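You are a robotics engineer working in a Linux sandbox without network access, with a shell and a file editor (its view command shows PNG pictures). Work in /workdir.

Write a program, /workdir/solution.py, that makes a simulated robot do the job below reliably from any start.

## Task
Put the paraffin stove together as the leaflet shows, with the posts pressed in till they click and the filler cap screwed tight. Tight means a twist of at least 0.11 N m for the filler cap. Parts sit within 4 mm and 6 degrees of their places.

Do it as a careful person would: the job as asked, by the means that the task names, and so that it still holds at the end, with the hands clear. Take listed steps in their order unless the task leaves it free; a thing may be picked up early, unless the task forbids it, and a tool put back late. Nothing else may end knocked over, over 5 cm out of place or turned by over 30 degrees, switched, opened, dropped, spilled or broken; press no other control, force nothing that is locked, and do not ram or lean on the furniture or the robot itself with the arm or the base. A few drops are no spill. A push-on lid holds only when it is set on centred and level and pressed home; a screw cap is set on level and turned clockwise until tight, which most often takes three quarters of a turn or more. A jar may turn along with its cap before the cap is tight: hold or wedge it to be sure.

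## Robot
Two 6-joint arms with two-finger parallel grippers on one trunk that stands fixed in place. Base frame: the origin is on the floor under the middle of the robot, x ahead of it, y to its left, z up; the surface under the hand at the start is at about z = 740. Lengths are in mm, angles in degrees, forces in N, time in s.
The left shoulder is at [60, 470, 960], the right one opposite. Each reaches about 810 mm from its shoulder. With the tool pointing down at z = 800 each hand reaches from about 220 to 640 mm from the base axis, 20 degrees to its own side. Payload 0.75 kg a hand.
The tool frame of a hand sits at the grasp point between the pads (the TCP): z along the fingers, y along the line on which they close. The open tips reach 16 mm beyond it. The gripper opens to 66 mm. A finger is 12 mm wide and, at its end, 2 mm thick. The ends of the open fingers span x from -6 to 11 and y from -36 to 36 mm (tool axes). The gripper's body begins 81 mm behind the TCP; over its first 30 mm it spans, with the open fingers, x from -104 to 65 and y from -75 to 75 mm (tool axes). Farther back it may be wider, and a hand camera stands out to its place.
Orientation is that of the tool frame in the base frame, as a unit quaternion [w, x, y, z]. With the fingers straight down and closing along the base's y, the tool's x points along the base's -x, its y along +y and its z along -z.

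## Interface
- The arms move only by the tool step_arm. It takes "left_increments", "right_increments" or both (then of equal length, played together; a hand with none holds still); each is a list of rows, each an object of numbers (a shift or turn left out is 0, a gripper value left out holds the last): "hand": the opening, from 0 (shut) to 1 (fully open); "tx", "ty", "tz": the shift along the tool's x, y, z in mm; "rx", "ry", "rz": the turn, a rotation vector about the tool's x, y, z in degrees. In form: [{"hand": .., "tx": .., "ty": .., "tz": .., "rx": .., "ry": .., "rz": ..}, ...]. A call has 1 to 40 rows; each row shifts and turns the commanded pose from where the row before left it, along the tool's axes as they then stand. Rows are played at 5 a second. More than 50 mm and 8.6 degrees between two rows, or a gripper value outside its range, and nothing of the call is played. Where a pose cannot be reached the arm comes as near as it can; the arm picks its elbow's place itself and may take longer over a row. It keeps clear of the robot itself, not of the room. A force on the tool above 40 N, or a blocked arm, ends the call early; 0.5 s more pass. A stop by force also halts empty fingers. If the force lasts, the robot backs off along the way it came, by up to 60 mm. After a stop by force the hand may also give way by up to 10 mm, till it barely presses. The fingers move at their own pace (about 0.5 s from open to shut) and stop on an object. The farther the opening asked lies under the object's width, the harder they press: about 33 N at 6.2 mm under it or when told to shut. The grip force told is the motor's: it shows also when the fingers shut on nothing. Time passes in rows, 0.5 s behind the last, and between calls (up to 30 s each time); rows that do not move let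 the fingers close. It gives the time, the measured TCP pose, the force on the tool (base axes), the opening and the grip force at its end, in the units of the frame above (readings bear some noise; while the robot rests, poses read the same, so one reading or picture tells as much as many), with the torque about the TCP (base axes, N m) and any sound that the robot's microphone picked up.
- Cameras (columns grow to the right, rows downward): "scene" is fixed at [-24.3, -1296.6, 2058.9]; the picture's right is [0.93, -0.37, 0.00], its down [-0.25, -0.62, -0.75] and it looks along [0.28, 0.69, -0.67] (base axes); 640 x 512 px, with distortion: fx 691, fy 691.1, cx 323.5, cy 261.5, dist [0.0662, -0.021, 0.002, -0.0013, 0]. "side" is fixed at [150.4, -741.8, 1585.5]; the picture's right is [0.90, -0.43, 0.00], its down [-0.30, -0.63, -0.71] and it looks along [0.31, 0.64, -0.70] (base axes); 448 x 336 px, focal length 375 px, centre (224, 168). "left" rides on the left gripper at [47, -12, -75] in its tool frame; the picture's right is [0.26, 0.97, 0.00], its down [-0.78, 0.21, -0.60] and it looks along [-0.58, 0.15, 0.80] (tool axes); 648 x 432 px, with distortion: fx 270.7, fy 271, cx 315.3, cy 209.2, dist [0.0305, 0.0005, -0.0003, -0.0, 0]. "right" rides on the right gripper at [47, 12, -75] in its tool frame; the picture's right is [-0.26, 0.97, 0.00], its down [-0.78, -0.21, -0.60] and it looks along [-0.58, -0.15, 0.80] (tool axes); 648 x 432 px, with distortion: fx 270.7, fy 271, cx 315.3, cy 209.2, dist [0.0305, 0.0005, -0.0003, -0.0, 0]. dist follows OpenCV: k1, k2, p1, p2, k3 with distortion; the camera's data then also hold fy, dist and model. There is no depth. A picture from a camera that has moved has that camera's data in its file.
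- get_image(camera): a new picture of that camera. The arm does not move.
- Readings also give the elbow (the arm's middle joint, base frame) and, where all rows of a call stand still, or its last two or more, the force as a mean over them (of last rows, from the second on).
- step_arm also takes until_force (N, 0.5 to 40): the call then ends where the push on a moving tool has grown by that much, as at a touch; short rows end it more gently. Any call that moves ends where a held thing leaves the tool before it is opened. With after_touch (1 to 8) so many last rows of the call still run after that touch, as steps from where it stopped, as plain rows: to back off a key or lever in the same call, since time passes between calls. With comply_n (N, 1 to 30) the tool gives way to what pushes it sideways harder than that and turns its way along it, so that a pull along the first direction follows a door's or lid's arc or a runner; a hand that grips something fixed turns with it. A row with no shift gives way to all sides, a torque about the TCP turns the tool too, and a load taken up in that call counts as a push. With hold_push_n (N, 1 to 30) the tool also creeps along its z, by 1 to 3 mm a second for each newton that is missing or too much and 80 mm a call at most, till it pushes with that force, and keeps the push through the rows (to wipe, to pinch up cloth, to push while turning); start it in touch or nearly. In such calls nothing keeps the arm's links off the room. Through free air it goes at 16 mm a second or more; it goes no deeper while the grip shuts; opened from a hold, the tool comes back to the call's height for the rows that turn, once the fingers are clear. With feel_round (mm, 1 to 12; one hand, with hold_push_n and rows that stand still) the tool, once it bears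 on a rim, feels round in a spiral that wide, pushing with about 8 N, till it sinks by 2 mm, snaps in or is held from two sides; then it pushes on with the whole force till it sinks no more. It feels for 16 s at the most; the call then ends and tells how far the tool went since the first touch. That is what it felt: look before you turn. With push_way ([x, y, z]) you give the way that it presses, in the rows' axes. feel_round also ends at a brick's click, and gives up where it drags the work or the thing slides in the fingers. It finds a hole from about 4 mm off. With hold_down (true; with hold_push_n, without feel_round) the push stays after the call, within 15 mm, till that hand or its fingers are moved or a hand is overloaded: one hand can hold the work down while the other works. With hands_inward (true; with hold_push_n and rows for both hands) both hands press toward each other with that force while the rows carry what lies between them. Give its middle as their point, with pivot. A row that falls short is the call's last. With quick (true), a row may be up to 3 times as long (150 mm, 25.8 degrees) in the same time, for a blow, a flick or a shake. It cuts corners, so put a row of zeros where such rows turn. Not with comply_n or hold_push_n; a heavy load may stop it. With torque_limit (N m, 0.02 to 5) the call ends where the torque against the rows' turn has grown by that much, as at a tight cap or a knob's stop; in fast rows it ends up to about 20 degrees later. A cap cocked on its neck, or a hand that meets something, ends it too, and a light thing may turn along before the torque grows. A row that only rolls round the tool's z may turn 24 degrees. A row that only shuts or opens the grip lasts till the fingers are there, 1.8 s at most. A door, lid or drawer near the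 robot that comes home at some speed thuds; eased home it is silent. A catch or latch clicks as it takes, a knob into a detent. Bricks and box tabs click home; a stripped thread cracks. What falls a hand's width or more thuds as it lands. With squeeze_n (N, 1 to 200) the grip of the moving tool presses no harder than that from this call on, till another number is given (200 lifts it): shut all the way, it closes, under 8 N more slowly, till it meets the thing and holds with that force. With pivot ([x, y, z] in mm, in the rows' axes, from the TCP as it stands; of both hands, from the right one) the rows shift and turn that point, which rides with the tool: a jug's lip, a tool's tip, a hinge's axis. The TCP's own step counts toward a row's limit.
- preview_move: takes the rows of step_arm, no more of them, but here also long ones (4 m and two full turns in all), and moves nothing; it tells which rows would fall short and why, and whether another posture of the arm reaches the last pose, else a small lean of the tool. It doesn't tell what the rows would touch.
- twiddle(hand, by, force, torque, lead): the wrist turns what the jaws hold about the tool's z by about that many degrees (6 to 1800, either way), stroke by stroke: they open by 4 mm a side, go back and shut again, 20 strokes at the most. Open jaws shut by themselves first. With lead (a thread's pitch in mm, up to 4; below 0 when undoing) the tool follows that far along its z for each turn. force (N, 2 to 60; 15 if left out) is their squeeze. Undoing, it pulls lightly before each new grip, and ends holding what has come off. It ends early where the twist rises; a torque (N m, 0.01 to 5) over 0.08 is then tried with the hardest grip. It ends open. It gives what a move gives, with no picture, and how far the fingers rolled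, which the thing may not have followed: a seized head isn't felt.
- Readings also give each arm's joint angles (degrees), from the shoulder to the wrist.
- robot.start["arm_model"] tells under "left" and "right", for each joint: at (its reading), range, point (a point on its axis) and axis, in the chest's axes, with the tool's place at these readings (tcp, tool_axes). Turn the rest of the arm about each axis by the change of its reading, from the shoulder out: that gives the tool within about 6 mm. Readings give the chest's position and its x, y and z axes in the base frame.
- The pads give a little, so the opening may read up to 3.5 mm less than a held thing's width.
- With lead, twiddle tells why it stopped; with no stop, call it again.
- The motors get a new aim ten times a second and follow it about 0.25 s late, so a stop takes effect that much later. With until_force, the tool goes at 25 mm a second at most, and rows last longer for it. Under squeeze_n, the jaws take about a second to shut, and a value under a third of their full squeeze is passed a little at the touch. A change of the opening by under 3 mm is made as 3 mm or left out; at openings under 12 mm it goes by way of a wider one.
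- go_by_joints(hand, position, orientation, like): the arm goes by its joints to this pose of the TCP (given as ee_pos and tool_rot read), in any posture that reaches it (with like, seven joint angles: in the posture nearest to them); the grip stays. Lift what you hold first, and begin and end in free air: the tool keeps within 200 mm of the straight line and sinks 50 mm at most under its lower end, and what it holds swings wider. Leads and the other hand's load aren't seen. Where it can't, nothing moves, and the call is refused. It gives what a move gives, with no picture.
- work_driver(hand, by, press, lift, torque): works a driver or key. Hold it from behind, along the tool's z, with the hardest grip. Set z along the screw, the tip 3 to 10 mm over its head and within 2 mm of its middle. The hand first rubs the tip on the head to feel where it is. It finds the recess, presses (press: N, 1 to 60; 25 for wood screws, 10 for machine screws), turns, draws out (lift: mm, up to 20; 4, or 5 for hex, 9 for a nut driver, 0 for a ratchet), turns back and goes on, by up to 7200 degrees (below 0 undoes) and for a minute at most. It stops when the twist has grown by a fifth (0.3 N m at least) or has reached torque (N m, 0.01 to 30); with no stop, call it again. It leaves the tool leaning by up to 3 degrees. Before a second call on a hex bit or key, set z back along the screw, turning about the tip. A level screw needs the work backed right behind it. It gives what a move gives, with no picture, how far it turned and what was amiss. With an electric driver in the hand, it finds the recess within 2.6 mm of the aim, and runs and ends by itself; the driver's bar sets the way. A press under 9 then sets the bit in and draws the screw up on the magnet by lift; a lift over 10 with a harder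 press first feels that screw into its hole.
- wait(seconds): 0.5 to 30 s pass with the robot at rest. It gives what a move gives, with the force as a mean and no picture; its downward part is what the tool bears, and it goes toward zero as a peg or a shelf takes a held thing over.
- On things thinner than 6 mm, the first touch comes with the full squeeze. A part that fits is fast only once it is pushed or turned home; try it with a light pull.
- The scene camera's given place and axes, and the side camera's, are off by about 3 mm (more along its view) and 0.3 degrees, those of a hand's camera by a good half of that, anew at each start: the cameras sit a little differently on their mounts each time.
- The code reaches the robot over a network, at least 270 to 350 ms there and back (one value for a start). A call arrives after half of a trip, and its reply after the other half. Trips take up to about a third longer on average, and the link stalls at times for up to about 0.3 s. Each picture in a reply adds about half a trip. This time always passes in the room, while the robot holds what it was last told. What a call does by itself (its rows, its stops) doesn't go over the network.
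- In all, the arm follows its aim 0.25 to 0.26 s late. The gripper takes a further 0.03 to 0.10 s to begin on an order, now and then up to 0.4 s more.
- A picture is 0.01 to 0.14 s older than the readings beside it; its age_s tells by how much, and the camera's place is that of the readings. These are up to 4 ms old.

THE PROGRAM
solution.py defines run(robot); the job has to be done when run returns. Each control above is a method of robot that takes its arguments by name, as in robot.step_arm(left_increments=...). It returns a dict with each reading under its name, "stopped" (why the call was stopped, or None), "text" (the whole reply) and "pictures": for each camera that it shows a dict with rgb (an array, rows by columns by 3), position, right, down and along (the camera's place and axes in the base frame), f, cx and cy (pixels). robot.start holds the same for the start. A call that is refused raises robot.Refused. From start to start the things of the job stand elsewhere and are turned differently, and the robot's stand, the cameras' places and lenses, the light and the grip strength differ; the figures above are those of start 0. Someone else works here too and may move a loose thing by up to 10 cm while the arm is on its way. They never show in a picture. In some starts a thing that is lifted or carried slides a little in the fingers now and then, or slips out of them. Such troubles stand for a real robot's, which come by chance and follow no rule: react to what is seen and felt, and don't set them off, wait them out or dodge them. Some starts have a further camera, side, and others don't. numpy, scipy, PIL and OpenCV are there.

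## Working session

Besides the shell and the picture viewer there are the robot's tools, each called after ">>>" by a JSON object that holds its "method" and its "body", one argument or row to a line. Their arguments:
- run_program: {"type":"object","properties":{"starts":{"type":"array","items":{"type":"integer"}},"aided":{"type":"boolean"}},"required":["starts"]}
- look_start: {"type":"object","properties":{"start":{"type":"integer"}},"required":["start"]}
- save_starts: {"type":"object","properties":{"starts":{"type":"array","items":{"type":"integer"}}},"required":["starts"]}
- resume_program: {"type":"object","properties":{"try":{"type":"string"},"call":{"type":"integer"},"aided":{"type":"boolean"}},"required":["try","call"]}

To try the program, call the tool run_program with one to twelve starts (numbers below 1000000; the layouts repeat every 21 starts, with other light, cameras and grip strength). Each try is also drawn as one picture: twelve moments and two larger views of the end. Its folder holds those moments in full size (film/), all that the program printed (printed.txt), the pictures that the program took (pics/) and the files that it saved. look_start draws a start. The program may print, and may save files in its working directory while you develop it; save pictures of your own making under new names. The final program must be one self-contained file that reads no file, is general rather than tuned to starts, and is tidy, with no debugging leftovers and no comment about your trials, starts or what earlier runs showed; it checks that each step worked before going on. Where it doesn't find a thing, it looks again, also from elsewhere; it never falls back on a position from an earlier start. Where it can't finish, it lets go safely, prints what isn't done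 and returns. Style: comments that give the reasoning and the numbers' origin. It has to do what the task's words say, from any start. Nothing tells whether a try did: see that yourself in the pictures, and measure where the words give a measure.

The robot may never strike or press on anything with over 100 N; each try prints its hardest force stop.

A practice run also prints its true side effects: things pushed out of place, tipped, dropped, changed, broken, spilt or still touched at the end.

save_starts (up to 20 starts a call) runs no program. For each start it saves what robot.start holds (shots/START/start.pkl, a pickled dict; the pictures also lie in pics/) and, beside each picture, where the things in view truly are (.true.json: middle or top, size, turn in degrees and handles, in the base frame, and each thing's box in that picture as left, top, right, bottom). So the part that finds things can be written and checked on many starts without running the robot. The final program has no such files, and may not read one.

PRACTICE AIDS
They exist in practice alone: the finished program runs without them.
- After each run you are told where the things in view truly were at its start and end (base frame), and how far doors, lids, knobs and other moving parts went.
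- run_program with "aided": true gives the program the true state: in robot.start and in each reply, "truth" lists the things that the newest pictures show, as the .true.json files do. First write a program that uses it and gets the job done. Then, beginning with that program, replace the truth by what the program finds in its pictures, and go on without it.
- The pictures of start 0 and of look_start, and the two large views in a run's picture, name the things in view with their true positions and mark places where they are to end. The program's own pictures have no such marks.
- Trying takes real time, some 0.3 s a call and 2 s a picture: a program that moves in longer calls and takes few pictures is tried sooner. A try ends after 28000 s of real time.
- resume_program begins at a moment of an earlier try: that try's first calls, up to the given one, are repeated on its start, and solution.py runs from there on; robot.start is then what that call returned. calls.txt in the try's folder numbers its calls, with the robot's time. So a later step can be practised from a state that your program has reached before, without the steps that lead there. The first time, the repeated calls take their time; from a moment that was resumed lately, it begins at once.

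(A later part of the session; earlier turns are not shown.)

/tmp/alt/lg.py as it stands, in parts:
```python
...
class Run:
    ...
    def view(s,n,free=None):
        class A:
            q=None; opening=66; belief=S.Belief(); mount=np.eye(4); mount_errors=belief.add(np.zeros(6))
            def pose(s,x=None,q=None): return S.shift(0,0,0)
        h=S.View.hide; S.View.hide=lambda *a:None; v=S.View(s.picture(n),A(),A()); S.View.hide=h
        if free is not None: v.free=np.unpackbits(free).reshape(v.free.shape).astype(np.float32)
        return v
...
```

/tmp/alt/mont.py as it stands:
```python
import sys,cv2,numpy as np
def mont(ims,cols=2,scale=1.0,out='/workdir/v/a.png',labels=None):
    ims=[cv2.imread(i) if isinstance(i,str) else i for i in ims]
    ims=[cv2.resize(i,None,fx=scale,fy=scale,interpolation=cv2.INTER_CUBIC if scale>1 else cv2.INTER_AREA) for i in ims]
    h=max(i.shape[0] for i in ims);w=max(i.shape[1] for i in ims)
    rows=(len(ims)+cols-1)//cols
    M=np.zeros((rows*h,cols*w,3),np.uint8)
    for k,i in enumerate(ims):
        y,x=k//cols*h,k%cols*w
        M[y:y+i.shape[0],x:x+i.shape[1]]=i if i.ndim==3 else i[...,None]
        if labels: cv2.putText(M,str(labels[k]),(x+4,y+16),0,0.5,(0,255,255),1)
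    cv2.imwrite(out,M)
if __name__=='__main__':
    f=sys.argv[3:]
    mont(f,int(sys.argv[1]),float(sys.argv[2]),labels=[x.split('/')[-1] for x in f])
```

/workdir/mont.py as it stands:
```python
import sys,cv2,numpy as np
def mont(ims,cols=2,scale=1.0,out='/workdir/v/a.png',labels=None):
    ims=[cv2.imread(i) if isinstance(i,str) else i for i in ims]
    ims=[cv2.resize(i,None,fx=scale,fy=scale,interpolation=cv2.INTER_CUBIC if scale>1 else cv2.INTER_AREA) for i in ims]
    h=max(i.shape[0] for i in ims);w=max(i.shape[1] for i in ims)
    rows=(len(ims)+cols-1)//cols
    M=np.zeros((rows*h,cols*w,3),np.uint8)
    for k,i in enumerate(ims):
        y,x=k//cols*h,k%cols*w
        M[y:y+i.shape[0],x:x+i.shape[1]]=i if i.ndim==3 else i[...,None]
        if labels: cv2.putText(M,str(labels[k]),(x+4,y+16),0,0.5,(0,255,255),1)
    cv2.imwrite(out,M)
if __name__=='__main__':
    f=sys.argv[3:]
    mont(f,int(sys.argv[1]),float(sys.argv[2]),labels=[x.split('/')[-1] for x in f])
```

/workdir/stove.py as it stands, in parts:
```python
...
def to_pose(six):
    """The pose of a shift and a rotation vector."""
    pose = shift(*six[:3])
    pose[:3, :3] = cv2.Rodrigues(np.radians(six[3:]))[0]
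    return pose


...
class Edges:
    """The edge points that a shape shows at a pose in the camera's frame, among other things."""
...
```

View /workdir/v/a.png

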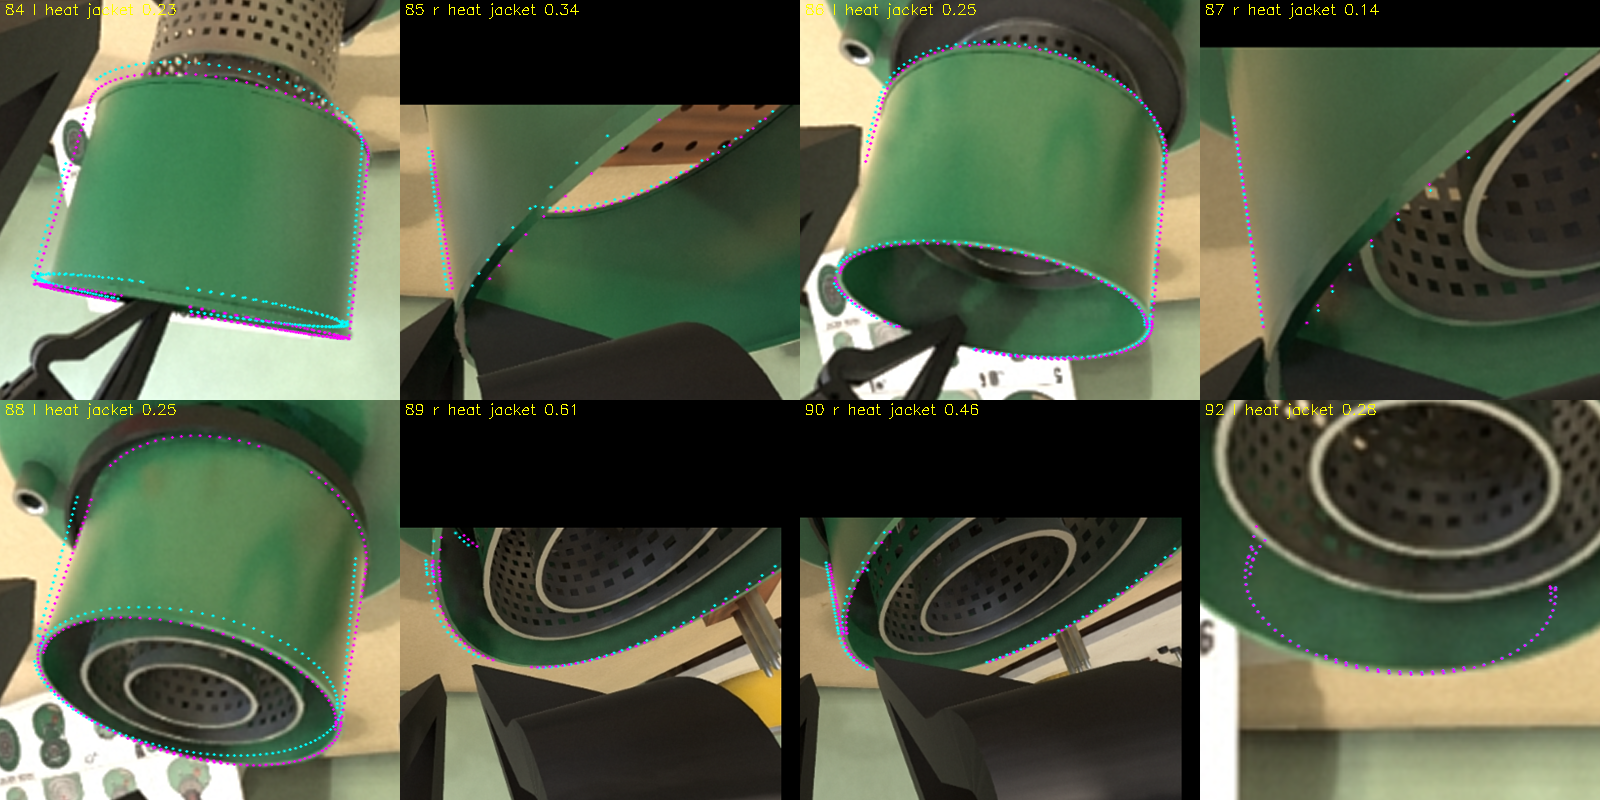

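```bash
cd /workdir; cat > t42.py <<'E'
from lg import *
import sys,collections
for run in sys.argv[1:]:
    R=Run(run); G=collections.OrderedDict(); views={}
    last=None; groups=[]
    for f in R.fits:
        if f['call']<48 or f['guess'] is not None: continue
        if f['n'] not in views: views={k:v for k,v in views.items() if k>f['n']-3}; views[f['n']]=R.view(f['n'],f['free'])
        n=len(S.Edges(views[f['n']],f['shape'],f['pose']@S.to_pose(f['change']),f['others']).points); f['cnt']=n
        G.setdefault((f['name'],f['arm']),[]).append((round(float(f['score']),2),n))
    print(run)
    for k,v in G.items():
        low=[x for x in v if x[0]<0.2 and x[1]>12]
        print(' ',k,len(v),'n',int(np.median([x[1] for x in v])),'med',np.median([x[0] for x in v if x[1]>12] or [0]).round(2),'low',low[:12])
E
python3 t42.py 037_start6 036 > /tmp/a.txt & python3 t42.py 037_start5 > /tmp/b.txt; wait; cat /tmp/a.txt /tmp/b.txt | cut -c1-200
```

```text
037_start6
  ('filler cap', 'left') 4 n 67 med 0.67 low []
  ('tank', 'left') 43 n 250 med 0.43 low []
  ('wick rack', 'left') 8 n 354 med 0.52 low []
  ('wick', 'left') 24 n 101 med 0.5 low []
  ('tank', 'right') 39 n 275 med 0.42 low []
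  ('wick', 'right') 16 n 37 med 0.56 low []
  ('narrow sleeve', 'right') 4 n 255 med 0.44 low []
  ('narrow sleeve', 'left') 3 n 134 med 0.25 low []
  ('wide sleeve', 'right') 4 n 164 med 0.44 low []
  ('wide sleeve', 'left') 3 n 186 med 0.26 low [(0.18, 166)]
  ('heat jacket', 'right') 18 n 95 med 0.34 low [(0.19, 103), (0.14, 128), (0.13, 133)]
  ('heat jacket', 'left') 17 n 72 med 0.31 low [(0.12, 67), (0.19, 99)]
  ('flame spreader', 'right') 3 n 143 med 0.33 low []
  ('flame spreader', 'left') 2 n 92 med 0.24 low [(0.18, 84)]
  ('post rack', 'left') 3 n 184 med 0.51 low []
  ('post', 'left') 33 n 12 med 0.5 low []
  ('post', 'right') 30 n 22 med 0.44 low []
  ('drip plate', 'left') 7 n 66 med 0.43 low []
  ('drip plate', 'right') 6 n 174 med 0.34 low [(0.07, 270)]
  ('pot support', 'right') 4 n 232 med 0.17 low [(0.07, 160), (0.16, 119), (0.18, 304)]
  ('pot support', 'left') 3 n 296 med 0.26 low []
036
  ('tank', 'left') 3 n 150 med 0.25 low []
  ('tank', 'right') 3 n 0 med 0.0 low []
  ('heat jacket', 'left') 3 n 65 med 0.4 low []
  ('heat jacket', 'right') 3 n 80 med 0.52 low []
  ('post', 'left') 9 n 11 med 0.46 low []
  ('post', 'right') 9 n 0 med 0.11 low [(0.11, 17)]
  ('drip plate', 'left') 3 n 236 med 0.41 low []
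  ('drip plate', 'right') 3 n 94 med 0.41 low []
  ('pot support', 'left') 3 n 283 med 0.26 low []
  ('pot support', 'right') 3 n 157 med 0.2 low [(0.12, 157)]
037_start5
  ('filler cap', 'left') 5 n 68 med 0.66 low []
  ('tank', 'left') 43 n 248 med 0.42 low [(-0.01, 19), (0.01, 24)]
  ('wick rack', 'left') 8 n 319 med 0.5 low []
  ('wick', 'left') 24 n 101 med 0.5 low []
  ('tank', 'right') 38 n 244 med 0.35 low [(-0.0, 240), (-0.0, 243), (0.02, 220), (0.02, 219), (0.01, 226)]
  ('wick', 'right') 16 n 35 med 0.64 low []
  ('narrow sleeve', 'right') 4 n 271 med 0.4 low []
  ('narrow sleeve', 'left') 3 n 131 med 0.26 low []
  ('wide sleeve', 'right') 4 n 217 med 0.34 low []
  ('wide sleeve', 'left') 3 n 208 med 0.31 low []
  ('heat jacket', 'right') 17 n 79 med 0.15 low [(0.13, 45), (0.15, 129), (0.15, 132), (0.08, 58), (0.12, 62), (0.0, 85), (0.0, 66), (-0.04, 84), (0.0, 79), (-0.0, 79)]
  ('heat jacket', 'left') 16 n 67 med 0.22 low [(0.16, 58), (0.1, 17), (0.01, 56), (0.01, 43)]
  ('flame spreader', 'right') 3 n 154 med 0.26 low [(0.05, 131)]
  ('flame spreader', 'left') 2 n 96 med 0.26 low []
  ('post rack', 'left') 3 n 151 med 0.65 low []
  ('post', 'left') 30 n 5 med 0.51 low []
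  ('post', 'right') 27 n 17 med 0.05 low [(0.15, 18), (0.01, 13), (0.01, 74), (0.02, 17), (0.02, 74), (-0.05, 19), (0.01, 60), (0.0, 57), (0.05, 63)]
  ('drip plate', 'left') 3 n 38 med 0.18 low [(0.18, 38), (0.1, 30)]
  ('drip plate', 'right') 2 n 241 med 0.32 low []
```

```bash
cd /workdir; ls; wc -l src/*.py; cat build.py ed.py harness.py solution.py rep.sh
```

```text
__pycache__
build.py
dev.py
ed.py
final.py
harness.py
kin.py
ld.py
lg.py
lib_true.py
mont.py
ov.py
pics
plot.py
rep.sh
runs
shots
solution.py
src
start0
stove.py
t1.py
t10.py
t11.py
t12.py
t13.py
t14.py
t15.py
t16.py
t17.py
t18.py
t19.py
t2.py
t20.py
t21.py
t22.py
t23.py
t24.py
t25.py
t26.py
t27.py
t28.py
t29.py
t3.py
t30.py
t31.py
t32.py
t33.py
t34.py
t35.py
t36.py
t37.py
t38.py
t39.py
t4.py
t40.py
t41.py
t42.py
t5.py
t6.py
t7.py
t8.py
t9.py
v
vis0.py
  163 src/a_geo.py
   56 src/b_parts.py
   77 src/c_belief.py
  281 src/d_arm.py
  273 src/e_vision.py
  165 src/f_bench.py
  389 src/g_hands.py
  166 src/h_steps.py
 1570 total
import glob,re
s='\n\n'.join(open(f).read().rstrip('\n')+'\n' for f in sorted(glob.glob('/workdir/src/*.py')))
open('/workdir/stove.py','w').write(s)
t=''.join(l for l in s.splitlines(True) if not l.rstrip().endswith('# dev') and not l.lstrip().startswith('log('))
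t=re.sub(r'\n\n\n(    +)',r'\n\n\1',t)
open('/workdir/final.py','w').write(t)
def sub(f,a,b,n=1):
    f='/workdir/src/'+[x for x in __import__('os').listdir('/workdir/src') if x.startswith(f) and x.endswith('.py')][0]
    s=open(f).read(); assert s.count(a)==n,(f,a,s.count(a)); open(f,'w').write(s.replace(a,b))
# dev only: logs calls and fits
import pickle,time,os,traceback,numpy as np
import stove as S
np.set_printoptions(precision=2,suppress=True,linewidth=200)
class Proxy:
    def __init__(s,robot):
        s._r=robot; s.start=robot.start; s.Refused=robot.Refused; s.log=[('start',{},s.strip(robot.start))]; s.npic=0; s.fits=[]; s.t=0; s.truth=robot.start.get('truth')
    def strip(s,r):
        r=dict(r)
        if r.get('pictures'): r['pictures']={k:{a:b for a,b in v.items() if a!='rgb'} for k,v in r['pictures'].items()}
        return r
    def __getattr__(s,n):
        f=getattr(s._r,n)
        def call(**kw):
            r=f(**kw); s.log.append((n,kw,s.strip(r))); s.t=r.get('t',s.t)
            if n=='get_image': s.npic+=1; s.truth=r.get('truth',s.truth)
            extra=[l for l in r['text'].split('\n') if l and not any(l.startswith(k) for k in ('t:','left_','right_','chest','left joints','right joints'))] if n!='get_image' else []
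            if r.get('stopped') or extra: print(f'  [{len(s.log)-1}] !!',n,r['stopped'],extra)
            return r
        return call
def hook(px):
    m0=S.match; ph0=S.Bench.photo
    def photo(self,arm):
        LAST[:]=[self]; v=ph0(self,arm); v.n=px.npic; v.call=len(px.log)-1; return v
    S.Bench.photo=photo
    c0=S.Bench.compare
    def compare(self,view,thing,guess=None):
        sc,l=c0(self,view,thing,guess); C=S.inv(view.pose())
        px.fits.append(dict(n=view.n,call=view.call,arm=view.arm.name,name=thing.name,shape=thing.shape,pose=C@thing.pose(),prior=l[1],change=l[2],info=l[3],score=sc,others=[(o.shape,C@o.pose()) for o in self.known([thing])],free=np.packbits(view.free>0),cam=view.pose(),guess=guess))
        return sc,l
    S.Bench.compare=compare
LAST=[]
def dump():
    if LAST: save(LAST[-1],'end')
def go(robot,f):
    px=Proxy(robot); hook(px); t=time.time()
    try: f(px)
    except S.Trouble as e: print('TROUBLE',e); dump()
    except Exception: traceback.print_exc(); dump()
    finally:
        pickle.dump(dict(log=px.log,fits=px.fits),open('log.pkl','wb')); print('real %.0fs cpu %.0fs calls %d'%(time.time()-t,time.process_time(),len(px.log)))

class P(pickle.Pickler):
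    def persistent_id(s,o): return 'robot' if isinstance(o,Proxy) else None
def save(B,name):
    B.calls=getattr(B,'calls0',0)+len(B.robot.log)-1
    with open(f'state_{name}.pkl','wb') as f: P(f).dump(B)
    print(f'== saved {name} at call {B.calls} t={B.robot.t}')
def load(robot,run,name):
    import glob
    class U(pickle.Unpickler):
        def persistent_load(s,i): return robot
    B=U(open(sorted(glob.glob(f'/workdir/runs/{run}*'))[0]+f'/state_{name}.pkl','rb')).load(); B.calls0=B.calls
    return B
def resume(robot,run,name):
    B=load(robot,run,name); L,R=B.left,B.right
    if not hasattr(B.tank,'lost'):
        for t in B.things+[B.table]: t.lost=t.parent is None and t is not B.table
        B.wicks.period=B.posts.period=180
        L.pair=R.pair=L,R
        for a in (L,R): a.read(robot.start); a.anchored=False; a.least_opening=0
    return B
def whole(robot,B=None,first=0,last=99):
    B=B or S.Assembly(robot)
    for t in B.things:
        if not hasattr(t,'marks'): t.marks=[]
    for k,(name,step) in enumerate(B.steps()):
        if k<first or k>last: continue
        step(); save(B,'s%d'%k)
    B.persist(B.clear_hands)
import sys; sys.path.insert(0,'/workdir')
import harness
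def run(robot): harness.go(robot,harness.whole)
#!/bin/bash
# short report of runs
for d in /workdir/runs/$1*; do echo "#### $d"; grep -i 'Trying\|TROUBLE\|Error\|Traceback\|== saved\|^real\|stopped\|thud\|crack\|pop\|Stopped\|not clear\|put together' $d/printed.txt | grep -v "^stopped" | cut -c1-${2:-150} | awk '/== saved/{printf "%s@%s ",$3,$6; next} {print}'; done
```

```bash
cd /workdir; cat src/a_geo.py src/b_*.py
```

```text
from typing import NamedTuple

import cv2
import numpy as np
from numpy.linalg import inv, norm
from scipy.spatial import cKDTree
from scipy.spatial.transform import Rotation


class Trouble(Exception):
    """A step did not work out."""


# ---------------------------------------------------------------- poses (4x4; mm, degrees)

def shift(x=0.0, y=0.0, z=0.0):
    pose = np.eye(4)
    pose[:3, 3] = x, y, z
    return pose


def turn(axis, angle):
    c, s = np.cos(np.radians(angle)), np.sin(np.radians(angle))
    i, j = {'x': (1, 2), 'y': (2, 0), 'z': (0, 1)}[axis]
    pose = np.eye(4)
    pose[i, i], pose[i, j], pose[j, i], pose[j, j] = c, -s, s, c
    return pose


def to_pose(six):
    """The pose of a shift and a rotation vector."""
    pose = shift(*six[:3])
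    pose[:3, :3] = cv2.Rodrigues(np.radians(six[3:]))[0]
    return pose


def to_six(pose):
    return np.r_[pose[:3, 3], Rotation.from_matrix(pose[:3, :3]).as_rotvec(degrees=True)]


def apply(pose, points):
    return np.asarray(points, float) @ pose[:3, :3].T + pose[:3, 3]


def polar(radius, angle, z=0.0):
    return np.array([radius * np.cos(np.radians(angle)), radius * np.sin(np.radians(angle)), z])


def bearing(vector):
    return np.degrees(np.arctan2(vector[1], vector[0]))


def wrap(angle, period=360.0):
    return (angle + period / 2) % period - period / 2


def tilt(pose):
    return np.degrees(np.arccos(np.clip(pose[2, 2], -1, 1)))


def pointing(place, heading, lean=0.0, roll=0.0):
    """A tool pose: fingers down, then leant so that their tips swing toward the heading."""
    return shift(*place) @ turn('z', heading) @ turn('y', 180 - lean) @ turn('z', roll)


# ---------------------------------------------------------------- shapes

TABLE, GREEN, BLACK, BRASS, RED, WHITE, WOOD, SHINY, RIM, MESH = range(10)


class Shape:
    """A body made of turned pieces (material, axis, profile of radius and height) and of
    upright boxes (material, pose of the middle, half sizes)."""

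    def __init__(self, lathes=(), boxes=()):
        self.lathes, self.boxes = list(lathes), list(boxes)
        # Flat rings get a trace of slope, so that one formula serves for every cone.
        self.cones = np.array([(axis[0], axis[1], r0, z0, r1, z1 if z1 != z0 else z0 + 0.01, material)
                               for material, axis, profile in self.lathes
                               for (r0, z0), (r1, z1) in zip(profile, profile[1:])]).reshape(-1, 7)
        self.rings = np.array(sorted({(axis[0], axis[1], r, z) for _, axis, profile in self.lathes
                                      for r, z in profile if r > 0})).reshape(-1, 4)
        corners = [apply(pose, np.multiply(half, (a, b, c))) for _, pose, half in self.boxes
                   for a in (-1, 1) for b in (-1, 1) for c in (-1, 1)]
        spans = np.array([(np.hypot(x, y) + r, z) for x, y, r, z in self.rings]
                         + [(np.hypot(x, y), z) for x, y, z in corners])
        self.radius, self.top = spans.max(0)
        self.middle = np.array([0, 0, (self.top + spans[:, 1].min()) / 2])
        self.bound = np.hypot(spans[:, 0], spans[:, 1] - self.middle[2]).max()

    def core(self):
        """A plainer shape to search for: a rack's block, or else what is round about the axis."""
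        block = [piece for piece in self.boxes if piece[0] == WOOD]
        return Shape(boxes=block) if block else Shape(piece for piece in self.lathes if norm(piece[1][:2]) == 0)

    def points(self):
        """Points on the rims."""
        return np.array([polar(r, angle, z) + (x, y, 0) for x, y, r, z in self.rings
                         for angle in np.linspace(0, 360, 4 + int(r / 4), endpoint=False)])

    def gap(self, points):
        """How far each point keeps from the body, taken as solid down to the ground."""
        x, y, r, z = self.rings.T
        beside = [np.hypot(points[:, :1] - x, points[:, 1:2] - y) - r]
        above = [points[:, 2:] - z]
        for _, pose, half in self.boxes:
            outside = np.abs(apply(inv(pose), points)) - half
            beside.append(outside[:, :2].max(1, keepdims=True))
            above.append(points[:, 2:] - pose[2, 3] - half[2])
        return np.maximum(np.hstack(beside), np.hstack(above)).min(1)

    def cast(self, eye, rays):
        """How far each unit ray from the eye goes till it meets the body, and what it meets."""
        depth, material = np.full(len(rays), np.inf), np.zeros(len(rays), int)
        near = norm(np.cross(rays, self.middle - eye), axis=1) < self.bound
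        rays, hits, kinds = rays[near], [], []
        x, y, r0, z0, r1, z1, cone_material = self.cones.T
        slope = (r1 - r0) / (z1 - z0)
        ex, ey, er = eye[0] - x, eye[1] - y, r0 + slope * (eye[2] - z0)
        dx, dy, dz = rays.T[:, :, None]
        a = dx ** 2 + dy ** 2 - (slope * dz) ** 2
        b = dx * ex + dy * ey - slope * dz * er
        with np.errstate(invalid='ignore', divide='ignore'):
            root = np.sqrt(b * b - a * (ex ** 2 + ey ** 2 - er ** 2))
            for t in ((-b - root) / a, (-b + root) / a):
                z = eye[2] + t * dz
                hits.append(np.where((t > 0) & ((z - z0) * (z - z1) <= 0), t, np.inf))
                kinds += list(cone_material)
            for box_material, pose, half in self.boxes:
                start, way = apply(inv(pose), eye), rays @ pose[:3, :3]
                t = np.stack([(half - start) / way, (np.negative(half) - start) / way])
                enter, leave = t.min(0).max(1), t.max(0).min(1)
                hits.append(np.where((enter > 0) & (enter < leave), enter, np.inf)[:, None])
                kinds.append(box_material)
        hits = np.hstack(hits)
        depth[near], material[near] = hits.min(1), np.array(kinds)[hits.argmin(1)]
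        return depth, np.where(np.isfinite(depth), material, TABLE)

    def outline(self, eye, step):
        """Points, about a step apart, and their tangents on all lines that may show as edges."""
        points, tangents, lines = [], [], []
        for x, y, r, z in self.rings:
            angle = np.linspace(0, 2 * np.pi, int(np.clip(2 * np.pi * r / step, 12, 110)), endpoint=False)
            c, s = np.cos(angle), np.sin(angle)
            points.append(np.c_[x + r * c, y + r * s, z + 0 * c])
            tangents.append(np.c_[-s, c, 0 * c])
        for x, y, r0, z0, r1, z1, _ in self.cones:
            toward = eye[:2] - (x, y)
            cosine = (r0 + (r1 - r0) / (z1 - z0) * (eye[2] - z0)) / max(norm(toward), 1e-6)
            if abs(cosine) < 1 and abs(z1 - z0) > 3:
                for side in (-1, 1):
                    angle = bearing(toward) + side * np.degrees(np.arccos(cosine))
                    lines.append((polar(r0, angle, z0) + (x, y, 0), polar(r1, angle, z1) + (x, y, 0)))
        for _, pose, half in self.boxes:
            for axis in range(3):
                for a, b in ((1, 1), (1, -1), (-1, 1), (-1, -1)):
                    lines.append([apply(pose, np.roll((end, a, b), axis) * half) for end in (-1, 1)])
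        for start, end in lines:
            length = norm(end - start)
            count = max(1, int(length / step))
            points.append(start + (np.arange(count)[:, None] + 0.5) / count * (end - start))
            tangents.append(np.tile((end - start) / length, (count, 1)))
        return np.vstack(points), np.vstack(tangents)
# The parts, measured in hand-camera pictures. Each has its origin under its middle; the tank's x
# points away from the filler neck, at the far socket.
AXIS = (0, 0)
TUBES = [polar(38, 22.5 + 45 * k, 101) for k in range(8)]
SOCKETS = [polar(98, 120 * k, 73) for k in range(3)]
NECK = polar(95.3, 180, 70)
DECK = 92.0


def sleeve_shape(outer):
    """Perforated sheet between two beads."""
    wall = outer - 1.2
    return Shape([(MESH, AXIS, [(outer - 2, 80), (outer - 2, 0), (outer, 0), (outer, 2), (wall, 3), (wall, 77), (outer, 78), (outer, 80)]),
                  (RIM, AXIS, [(outer, 80), (outer - 2, 80)])])


def mouth_pieces(top, rim, outer, inner, foot):
    return [(SHINY, top, [(outer, foot), (outer, top[2])]), (rim, top, [(outer, top[2]), (inner, top[2])]),
            (BLACK, top, [(inner, top[2]), (0, top[2] - 1)])]


def wick_pieces(axis=AXIS, foot=0.0):
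    return [(SHINY, axis, [(0, foot), (4, foot), (4, foot + 80)]),
            (WHITE, axis, [(4, foot + 80), (4, foot + 114), (0, foot + 114)])]


def post_pieces(axis=AXIS, foot=0.0):
    return [(SHINY, axis, [(0, foot), (5, foot), (5, foot + 122), (3.3, foot + 122), (3.3, foot + 133), (0, foot + 136)])]


TANK = Shape(
    [(GREEN, AXIS, [(119.5, 0), (119.5, 44), (116.7, 50.3), (112.7, 54.7), (50, 56), (50, 88.5)]),
     (BLACK, AXIS, [(50, 88.5), (70.6, 88.5), (70.6, 98.5), (68.7, 99.4), (67.3, 96), (67.3, DECK), (27, DECK),
                    (22.2, 101.4), (0, 101.4)])]
    + mouth_pieces(NECK, BRASS, 13.1, 10.5, 55)
    + [piece for tube in TUBES for piece in mouth_pieces(tube, BRASS, 6.55, 0, DECK)[:2]]
    + [piece for socket in SOCKETS for piece in mouth_pieces(socket, RIM, 9, 5.3, 55)])
CAP = Shape([(RED, AXIS, [(0, 0), (16.4, 0), (16.4, 17), (0, 17)])])
WICK = Shape(wick_pieces())
POST = Shape(post_pieces())
NARROW, WIDE = sleeve_shape(29), sleeve_shape(48)
JACKET = Shape([(GREEN, AXIS, [(64, 0), (66, 0), (66, 80), (64, 80), (64, 0)])])
SPREADER = Shape([(BLACK, AXIS, [(0, 0), (25, 0), (25, 6), (30.5, 6), (30.5, 9.5), (7, 9.5)]),
                  (SHINY, AXIS, [(7, 9.5), (7, 24)]), (BRASS, AXIS, [(7, 24), (0, 24)])])
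PLATE = Shape([(GREEN, AXIS, [(68.5, 3), (68.5, 0), (116.5, 0), (116.5, 17), (113.5, 17), (113.5, 3), (68.5, 3)])]
              + [(SHINY, polar(98, 120 * k), [(4, 3.1), (0, 3.1)]) for k in range(3)])
SUPPORT = Shape([(BLACK, AXIS, [(83.5, 0), (91.7, 0), (91.7, 8), (83.5, 8), (83.5, 0)])],
                [(BLACK, turn('z', 45 + 90 * k) @ shift(r, 0, z), half) for k in range(4)
                 for r, z, half in ((62, 25, (29, 3, 7)), (87.5, 13, (4.5, 5, 5)))])
WICK_RACK, POST_RACK = (36.5, 72, 20.5), (30, 46, 19)
WICK_HOLES = [np.array([x, y, 6.0]) for x in (-18, 18) for y in (-51, -17, 17, 51)]
POST_HOLES = [np.array([0, y, 6.0]) for y in (-32, 0, 32)]


def rack_shape(half, pieces, holes):
    return Shape([piece for hole in holes for piece in pieces(hole, hole[2])], [(WOOD, shift(z=half[2]), half)])
```

```bash
cd /workdir; cat src/c_*.py src/d_*.py
```

```text
# ---------------------------------------------------------------- what is known, and how well

class Belief:
    """One Gaussian over the errors of both arms and the poses of all things."""

    def __init__(self):
        self.x, self.cov = np.zeros(0), np.zeros((0, 0))

    def add(self, sigmas):
        index = len(self.x) + np.arange(len(sigmas))
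        self.x, self.cov = np.r_[self.x, np.zeros(len(sigmas))], np.pad(self.cov, (0, len(sigmas)))
        self.fade(index, sigmas)
        return index

    def fade(self, index, sigmas, keep=0.0):
        """Forget these entries, wholly or all but a share, in favour of zero with that spread."""
        self.x[index] *= keep
        self.cov[index] *= keep
        self.cov[:, index] *= keep
        self.loosen(index, np.multiply(sigmas, np.sqrt(1 - keep ** 2)))

    def loosen(self, index, sigmas):
        self.cov[index, index] += np.square(sigmas)

    def linearise(self, pose_of, index):
        """A pose that depends on these entries, its derivatives, and its covariance."""
        pose = pose_of(self.x)
        back, slopes = inv(pose), np.zeros((6, len(self.x)))
        for i in index:
            x = self.x.copy()
            x[i] += 1e-3
            step = back @ pose_of(x)
            slopes[:, i] = np.r_[step[:3, 3], np.degrees([step[2, 1], step[0, 2], step[1, 0]])] * 1e3
        return pose, slopes, slopes @ self.cov @ slopes.T

    def learn(self, slopes, prior, change, information):
        """Take in that a linearised pose was found changed by so much."""
        gain = self.cov @ slopes.T @ inv(prior)
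        self.x += gain @ change
        self.cov -= gain @ (prior - inv(inv(prior) + information)) @ gain.T
        self.cov = (self.cov + self.cov.T) / 2


class Thing:
    """A body at parent * frame * (small unknown pose) * local; the parent is a thing or an arm.
    Its marks are things that sit on it, and tell its place where they hide it."""

    def __init__(self, belief, name, shape=None, period=0):
        self.belief, self.name, self.shape, self.period = belief, name, shape, period
        self.index = belief.add(np.zeros(6))
        self.parent = self.frame = self.local = None
        self.lost, self.marks = True, []

    def put(self, parent, frame, sigmas, local=np.eye(4)):
        self.parent, self.frame, self.local, self.lost = parent, frame, local, False
        self.belief.fade(self.index, sigmas)

    def is_known(self):
        return not self.lost and (not isinstance(self.parent, Thing) or self.parent.is_known())

    def relative(self, x=None):
        return self.frame @ to_pose((self.belief.x if x is None else x)[self.index]) @ self.local

    def pose(self, x=None):
        return self.parent.pose(x) @ self.relative(x) if self.parent else self.relative(x)

    def depends(self):
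        return set(self.index) | (self.parent.depends() if self.parent else set())


class Seat(NamedTuple):
    """A place for a part, which rides with the thing that it is on."""
    parent: Thing
    frame: np.ndarray

    def pose(self):
        return self.parent.pose() @ self.frame
# ---------------------------------------------------------------- the arms

# Upper arm, forearm and hand, from robot.start["arm_model"]. Joint vectors here are: azimuth, upper
# arm from the vertical, elbow, forearm roll, wrist pitch, wrist roll.
LINKS = np.array([305.85, 300.0, 199.7])
OPEN = 66.0
# The joint readings are off by some degrees, the links and the shoulder by some millimetres.
ARM_SIGMAS = np.r_[[2.0] * 3, [3.0] * 3, [2.0] * 3, [1.5] * 3]
MOUNT_SIGMAS = np.r_[[1.5] * 3, [0.3] * 3]
# What these leave unexplained; it changes as the arm moves on.
SLACK_SIGMAS = np.r_[[0.7] * 3, [0.15] * 3]
# Degrees that each joint gives for a N m, measured by pressing.
COMPLIANCE = np.array([0, 0.17, 0.155, 1.5, 0.4, 1.5])


def joint_frames(q, links=LINKS):
    """The frames at shoulder, elbow, wrist and tool, from the shoulder's place."""
    shoulder = turn('z', q[0]) @ turn('y', q[1])
    elbow = shoulder @ shift(z=links[0]) @ turn('y', q[2])
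    wrist = elbow @ shift(z=links[1]) @ turn('z', q[3]) @ turn('y', q[4])
    return shoulder, elbow, wrist, wrist @ turn('z', q[5]) @ shift(z=links[2])


def joints_for(tool, links=LINKS):
    upper, fore, hand = links
    wrist = apply(tool, (0, 0, -hand))
    span = min(norm(wrist), upper + fore - 1e-3)
    slant = np.degrees(np.arctan2(norm(wrist[:2]), wrist[2]))
    first = slant - np.degrees(np.arccos((upper ** 2 + span ** 2 - fore ** 2) / (2 * upper * span)))
    second = slant + np.degrees(np.arccos((fore ** 2 + span ** 2 - upper ** 2) / (2 * fore * span)))
    rest = (turn('z', bearing(wrist)) @ turn('y', second)).T @ tool
    return np.r_[bearing(wrist), first, second - first, Rotation.from_matrix(rest[:3, :3]).as_euler('ZYZ', degrees=True)]


def lattice(low, high, step):
    axes = [np.linspace(a, b, 2 + int((b - a) / step)) for a, b in zip(low, high)]
    return np.stack(np.meshgrid(*axes), -1).reshape(-1, 3)


def finger_points(opening):
    """Measured in pictures: a finger widens from 12 to 48 mm and thickens from 3 to 24 mm."""
    x, y, z = lattice((-1, 0, -55), (1, 1, 16.5), 7).T
    x, y, z = np.r_[x, 0 * x], np.r_[y, y], np.r_[z, z]
    half = np.c_[x * np.interp(z, (-55, 16.5), (24, 6)), opening / 2 + y * np.interp(z, (-55, -10, 16.5), (24, 12.5, 3)), z]
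    return np.vstack([half, half * (1, -1, 1)])


def body_points(side):
    """The fingers' rail, the camera, the motor and the wrist."""
    return np.vstack([lattice((-24, -75, -100), (24, 75, -70), 16),
                      lattice((36, -12.7 * side - 13, -95), (65, -12.7 * side + 13, -66), 11),
                      lattice((-104, -28, -135), (-30, 28, -95), 20), lattice((-32, -32, -240), (32, 32, -100), 33)])


def camera_mount(side):
    """The hand camera's pose in the tool frame: it looks at a point 10 mm behind the TCP."""
    place = np.array([47.3, -12.7 * side, -75.0])
    along = ((0, 0, -10) - place) / norm((0, 0, -10) - place)
    right = np.array([along[1], -along[0], 0]) / norm(along[:2])
    mount = shift(*place)
    mount[:3, :3] = np.c_[right, np.cross(along, right), along]
    return mount


class Arm:
    """Moves one hand to true poses, by making up for the reading's errors and the joints' friction."""

    def __init__(self, robot, belief, name):
        self.robot, self.belief, self.name = robot, belief, name
        self.side = 1 if name == 'left' else -1
        self.base = shift(*np.add(robot.start['chest position'], (60, 470 * self.side, 0)))
        self.mount, self.body = camera_mount(self.side), body_points(self.side)
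        self.held, self.least_opening, self.pair, self.tree = None, 0.0, (), (None, None)
        self.errors, self.mount_errors = belief.add(ARM_SIGMAS), belief.add(MOUNT_SIGMAS)
        self.slack = belief.add(SLACK_SIGMAS)
        self.reading_bias, self.pictures = np.zeros(6), 0
        self.drag, self.way = np.zeros((2, 6)), np.zeros(6)
        self.q, self.heard = None, ''
        self.read(robot.start)
        self.command, self.anchored = self.q, False

    # -- where it is

    def read(self, reply):
        w, x, y, z = reply[self.name + '_tool_rot']
        self.reading = shift(*reply[self.name + '_ee_pos'])
        self.reading[:3, :3] = Rotation.from_quat([x, y, z, w]).as_matrix()
        self.opening, self.posture = reply[self.name + '_opening'], reply[self.name + '_joint angles']
        self.heard += str(reply.get('heard') or '') + ' '
        self.force = np.array(reply[self.name + '_ft_force'])
        self.torque = np.array(reply[self.name + '_wrist_torque'])
        q = joints_for(inv(self.base) @ self.reading @ to_pose(self.reading_bias))
        if self.q is not None:
            # Some 60 degrees of joint motion make the slack a new one.
            self.belief.fade(self.slack, SLACK_SIGMAS, np.exp(-norm(q - self.q) / 60))
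        self.q = q

    def read_camera(self, camera):
        """A picture's camera pose is the finer reading; the other one is trimmed to agree with it."""
        tool = camera @ inv(self.mount)
        self.pictures += 1
        self.reading_bias += (to_six(inv(self.reading) @ tool) - self.reading_bias) / min(self.pictures, 15)
        self.q = joints_for(inv(self.base) @ tool)

    def pose(self, x=None, q=None):
        x = self.belief.x if x is None else x
        errors = x[self.errors]
        tool = joint_frames((self.q if q is None else q) + errors[:6], LINKS + errors[6:9])[-1]
        return self.base @ shift(*errors[9:]) @ tool @ to_pose(x[self.slack])

    def has_clicked(self):
        """Whether a push fit has snapped home, and not popped out since."""
        return max(self.heard.rfind('snap'), self.heard.rfind('click')) > self.heard.rfind('pop')

    def depends(self):
        return set(self.errors) | set(self.slack)

    def solve(self, pose):
        """The joint readings at which the tool truly has this pose."""
        errors = self.belief.x[self.errors]
        tool = inv(self.base @ shift(*errors[9:])) @ pose @ inv(to_pose(self.belief.x[self.slack]))
        return joints_for(tool, LINKS + errors[6:9]) - errors[:6]

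    def can_reach(self, pose, bend=22):
        """The elbow has to stay bent and the wrist too, or friction cannot be made up for."""
        q = self.solve(pose)
        return q[1] < 76 and q[2] > bend and abs(q[3]) < 100 and 10 < q[4] < 120 and abs(q[5]) < 160

    def outside(self):
        """A search tree of points on the hand and along the forearm."""
        if self.tree[0] is not self.q:
            _, elbow, wrist, _ = (self.base @ frame for frame in joint_frames(self.q))
            forearm = apply(elbow, lattice((-35, -35, 0), (35, 35, LINKS[1]), 40))
            hand = apply(self.pose(), np.vstack([self.body, finger_points(self.opening)]))
            self.tree = self.q, cKDTree(np.vstack([forearm, hand]))
        return self.tree[1]

    def heading(self, place):
        return bearing(np.subtract(place[:2], self.base[:2, 3]))

    # -- moving

    def lag(self, q, way):
        """How far the joints rest from their command after moving this way (-1, 0 or 1 each): sag
        and friction, both growing with the levers (m) of the arm's weight; fitted to free moves."""
        shoulder, elbow, wrist, tool = joint_frames(q)
        at_elbow, at_wrist, at_tool = (frame[:3, 3] @ polar(1e-3, q[0]) for frame in (elbow, wrist, tool))
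        hand = np.cross(tool[:3, 3] - wrist[:3, 3], (0, 0, -1e-3))
        upper = 0.35 * at_elbow + 0.5 * at_wrist + 0.15 * at_tool
        sag = np.array([0, 0.05 + 3.36 * upper, 1.57 * (0.7 * at_wrist + 0.3 * at_tool - at_elbow),
                        4.6 * hand @ elbow[:3, 2], 1.1 * hand @ wrist[:3, 1], 0])
        friction = np.array([0.11, 0.47 + 1.78 * upper, 0.4, 0.12, 0.2, 0.19])
        return sag - way * friction + self.drag[0] + way * self.drag[1]

    def call(self, control, **arguments):
        try:
            reply = control(**arguments)
        except self.robot.Refused as refusal:
            self.anchored = False
            raise Trouble(f'a move of the {self.name} arm was refused: {refusal}')
        self.read(reply)
        if reply['stopped'] or (self.held and self.opening < self.least_opening):
            # Both arms now hold where they are, by commands that can only be guessed.
            for arm in self.pair:
                arm.read(reply)
                arm.command, arm.way, arm.anchored = arm.q - arm.lag(arm.q, 0), np.zeros(6), False
            raise Trouble(reply['stopped'] or f'the {self.held.name} slipped out')

    def jump(self, pose):
        """Go by the joints. As this command is absolute, the rows after it start from a known pose."""
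        q = self.solve(pose)
        command = q - self.lag(q, 0)
        aim = self.base @ joint_frames(command)[-1]
        x, y, z, w = Rotation.from_matrix(aim[:3, :3]).as_quat()
        self.command, self.way, self.anchored = command, np.zeros(6), True
        self.call(self.robot.go_by_joints, hand=self.name, position=list(aim[:3, 3]), orientation=[w, x, y, z], like=self.posture)

    def send(self, commands, widths=(), **options):
        """Play commanded joint vectors, one a row, with the openings (mm) of the first rows."""
        rows, before = [], joint_frames(self.command)[-1]
        for q, width in zip(commands, list(widths) + [None] * len(commands)):
            after = joint_frames(q)[-1]
            step = to_six(inv(before) @ after)
            count = int(np.ceil(max(norm(step[:3]) / 48, norm(step[3:]) / 8.4, 1e-9)))
            stations = [before @ to_pose(step * k / count) for k in range(count + 1)]
            for a, b in zip(stations, stations[1:]):
                rows.append(dict(zip(('tx', 'ty', 'tz', 'rx', 'ry', 'rz'), map(float, to_six(inv(a) @ b)))))
                if width is not None:
                    rows[-1]['hand'] = float(np.clip(width / OPEN, 0, 1))
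            before = after
        for first in range(0, len(rows), 40):
            self.call(self.robot.step_arm, **{self.name + '_increments': rows[first:first + 40]}, **options)
        self.command = commands[-1]

    def follow(self, path, width=None):
        """Lead the joints along a path. Each command runs ahead by the friction; the last one takes
        that lead back, since a joint creeps on as long as it is left under tension."""
        commands, before, way = [], self.q, np.zeros(6)
        pace = np.clip(np.abs(np.subtract(path, self.q)).max(0) / 0.05, 0, 1)
        for q in path:
            way = np.where(np.abs(q - before) > 1e-4, np.sign(q - before) * pace, way)
            commands.append(q - self.lag(q, way))
            before = q
        commands += [commands[-1]] * 2 + [path[-1] - self.lag(path[-1], 0)]
        self.way = np.zeros(6)
        self.send(commands, [width])
        miss = np.clip(self.q - path[-1], -0.8, 0.8)
        self.drag += 0.15 * miss, 0.08 * miss * way

    def route(self, poses, speed):
        """Joint vectors through these poses at up to so many mm a row, in arcs about the shoulder,
        easing in at the start and out at the end."""
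        def unroll(pose):
            heading = self.heading(pose[:3, 3])
            return heading, turn('z', -heading) @ inv(self.base) @ pose

        stops = [unroll(pose) for pose in [self.pose()] + list(poses)]
        legs = [(b[0] - a[0], to_six(inv(a[1]) @ b[1])) for a, b in zip(stops, stops[1:])]
        # A degree counts as 10 mm at the shoulder and as 5 mm at the tool.
        marks = np.cumsum([0] + [max(np.hypot(10 * swing, norm(step[:3])), 5 * norm(step[3:]), 1e-6) for swing, step in legs])
        count = int(np.ceil(1.5 * marks[-1] / speed))
        share = np.arange(1, count + 1) / count
        path = []
        for mark in marks[-1] * share ** 2 * (3 - 2 * share):
            leg = min(np.searchsorted(marks, mark), len(legs)) - 1
            part = (mark - marks[leg]) / (marks[leg + 1] - marks[leg])
            (heading, start), (swing, step) = stops[leg], legs[leg]
            path.append(self.solve(self.base @ turn('z', heading + part * swing) @ start @ to_pose(part * step)))
        return path

    def move(self, *poses, speed=36, width=None):
        self.follow(self.route(poses, speed), width)

    def settle(self, pose, within):
        """If the last move missed its pose, aim again, past it by a share of the misses."""
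        aim = pose
        for _ in range(3):
            miss = self.pose()[:3, 3] - pose[:3, 3]
            log('miss', miss, self.q - self.solve(aim), self.drag[:, 1:3].ravel())
            if norm(miss) < within:
                return
            aim = shift(*-miss / 2) @ aim
            self.move(aim)

    def sideways(self, point, aside):
        """The change of azimuth and wrist that moves a point of the hand or its load aside."""
        pose = self.pose()
        wrist = apply(pose, (0, 0, -LINKS[2]))
        frame = shift(*wrist) @ turn('z', self.heading(wrist))
        out, across = np.dot(aside, frame[:2, :2])
        change = self.solve(frame @ turn('y', -np.degrees(out / (wrist[2] - point[2]))) @ inv(frame) @ pose) - self.q
        change[0] += np.degrees(across / norm(point[:2] - self.base[:2, 3]))
        return change

    def sink(self, down, sideways=0):
        """Carry the command on downward by so much. Joints that keep their direction keep their
        friction and follow closely. So shoulder and elbow only sink, and any way aside is left to
        the azimuth and the wrist, which turn back easily."""
        rate = self.solve(shift(z=-1) @ self.pose()) - self.q
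        change = down * rate + sideways
        way = np.where(np.abs(change) > (0.025, 9, 9, 0.08, 0.08, 0.1), np.sign(change), self.way)
        way[1:3] = np.clip(rate[1:3] / 0.015, -1, 1)
        start = self.command + self.lag(self.q, self.way) - self.lag(self.q, way)
        self.way, rows = way, 2 + int(down / 5)
        self.send([start + change * k / rows for k in range(1, rows + 1)])

    def press(self, force, point, sideways=0):
        """Bear harder by so many newtons on a point. To sink on would tip the hand over, so each joint
        is given just the lead that makes its share of a plumb force."""
        local = apply(inv(self.pose()), point)
        levers = [(apply(self.pose(q=self.q + step), local)[2] - point[2]) / np.radians(1000) for step in np.eye(6)]
        change = -force * np.multiply(levers, COMPLIANCE) + sideways
        self.send([self.command + change / 2, self.command + change])

    def relax(self, width=None):
        """Take all tension out of the joints, and only then move the fingers."""
        self.way = np.zeros(6)
        self.send([self.q - self.lag(self.q, 0)] * 2, [None, width])

    def grip(self, width, **options):
        self.send([self.command], [width], **options)
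```

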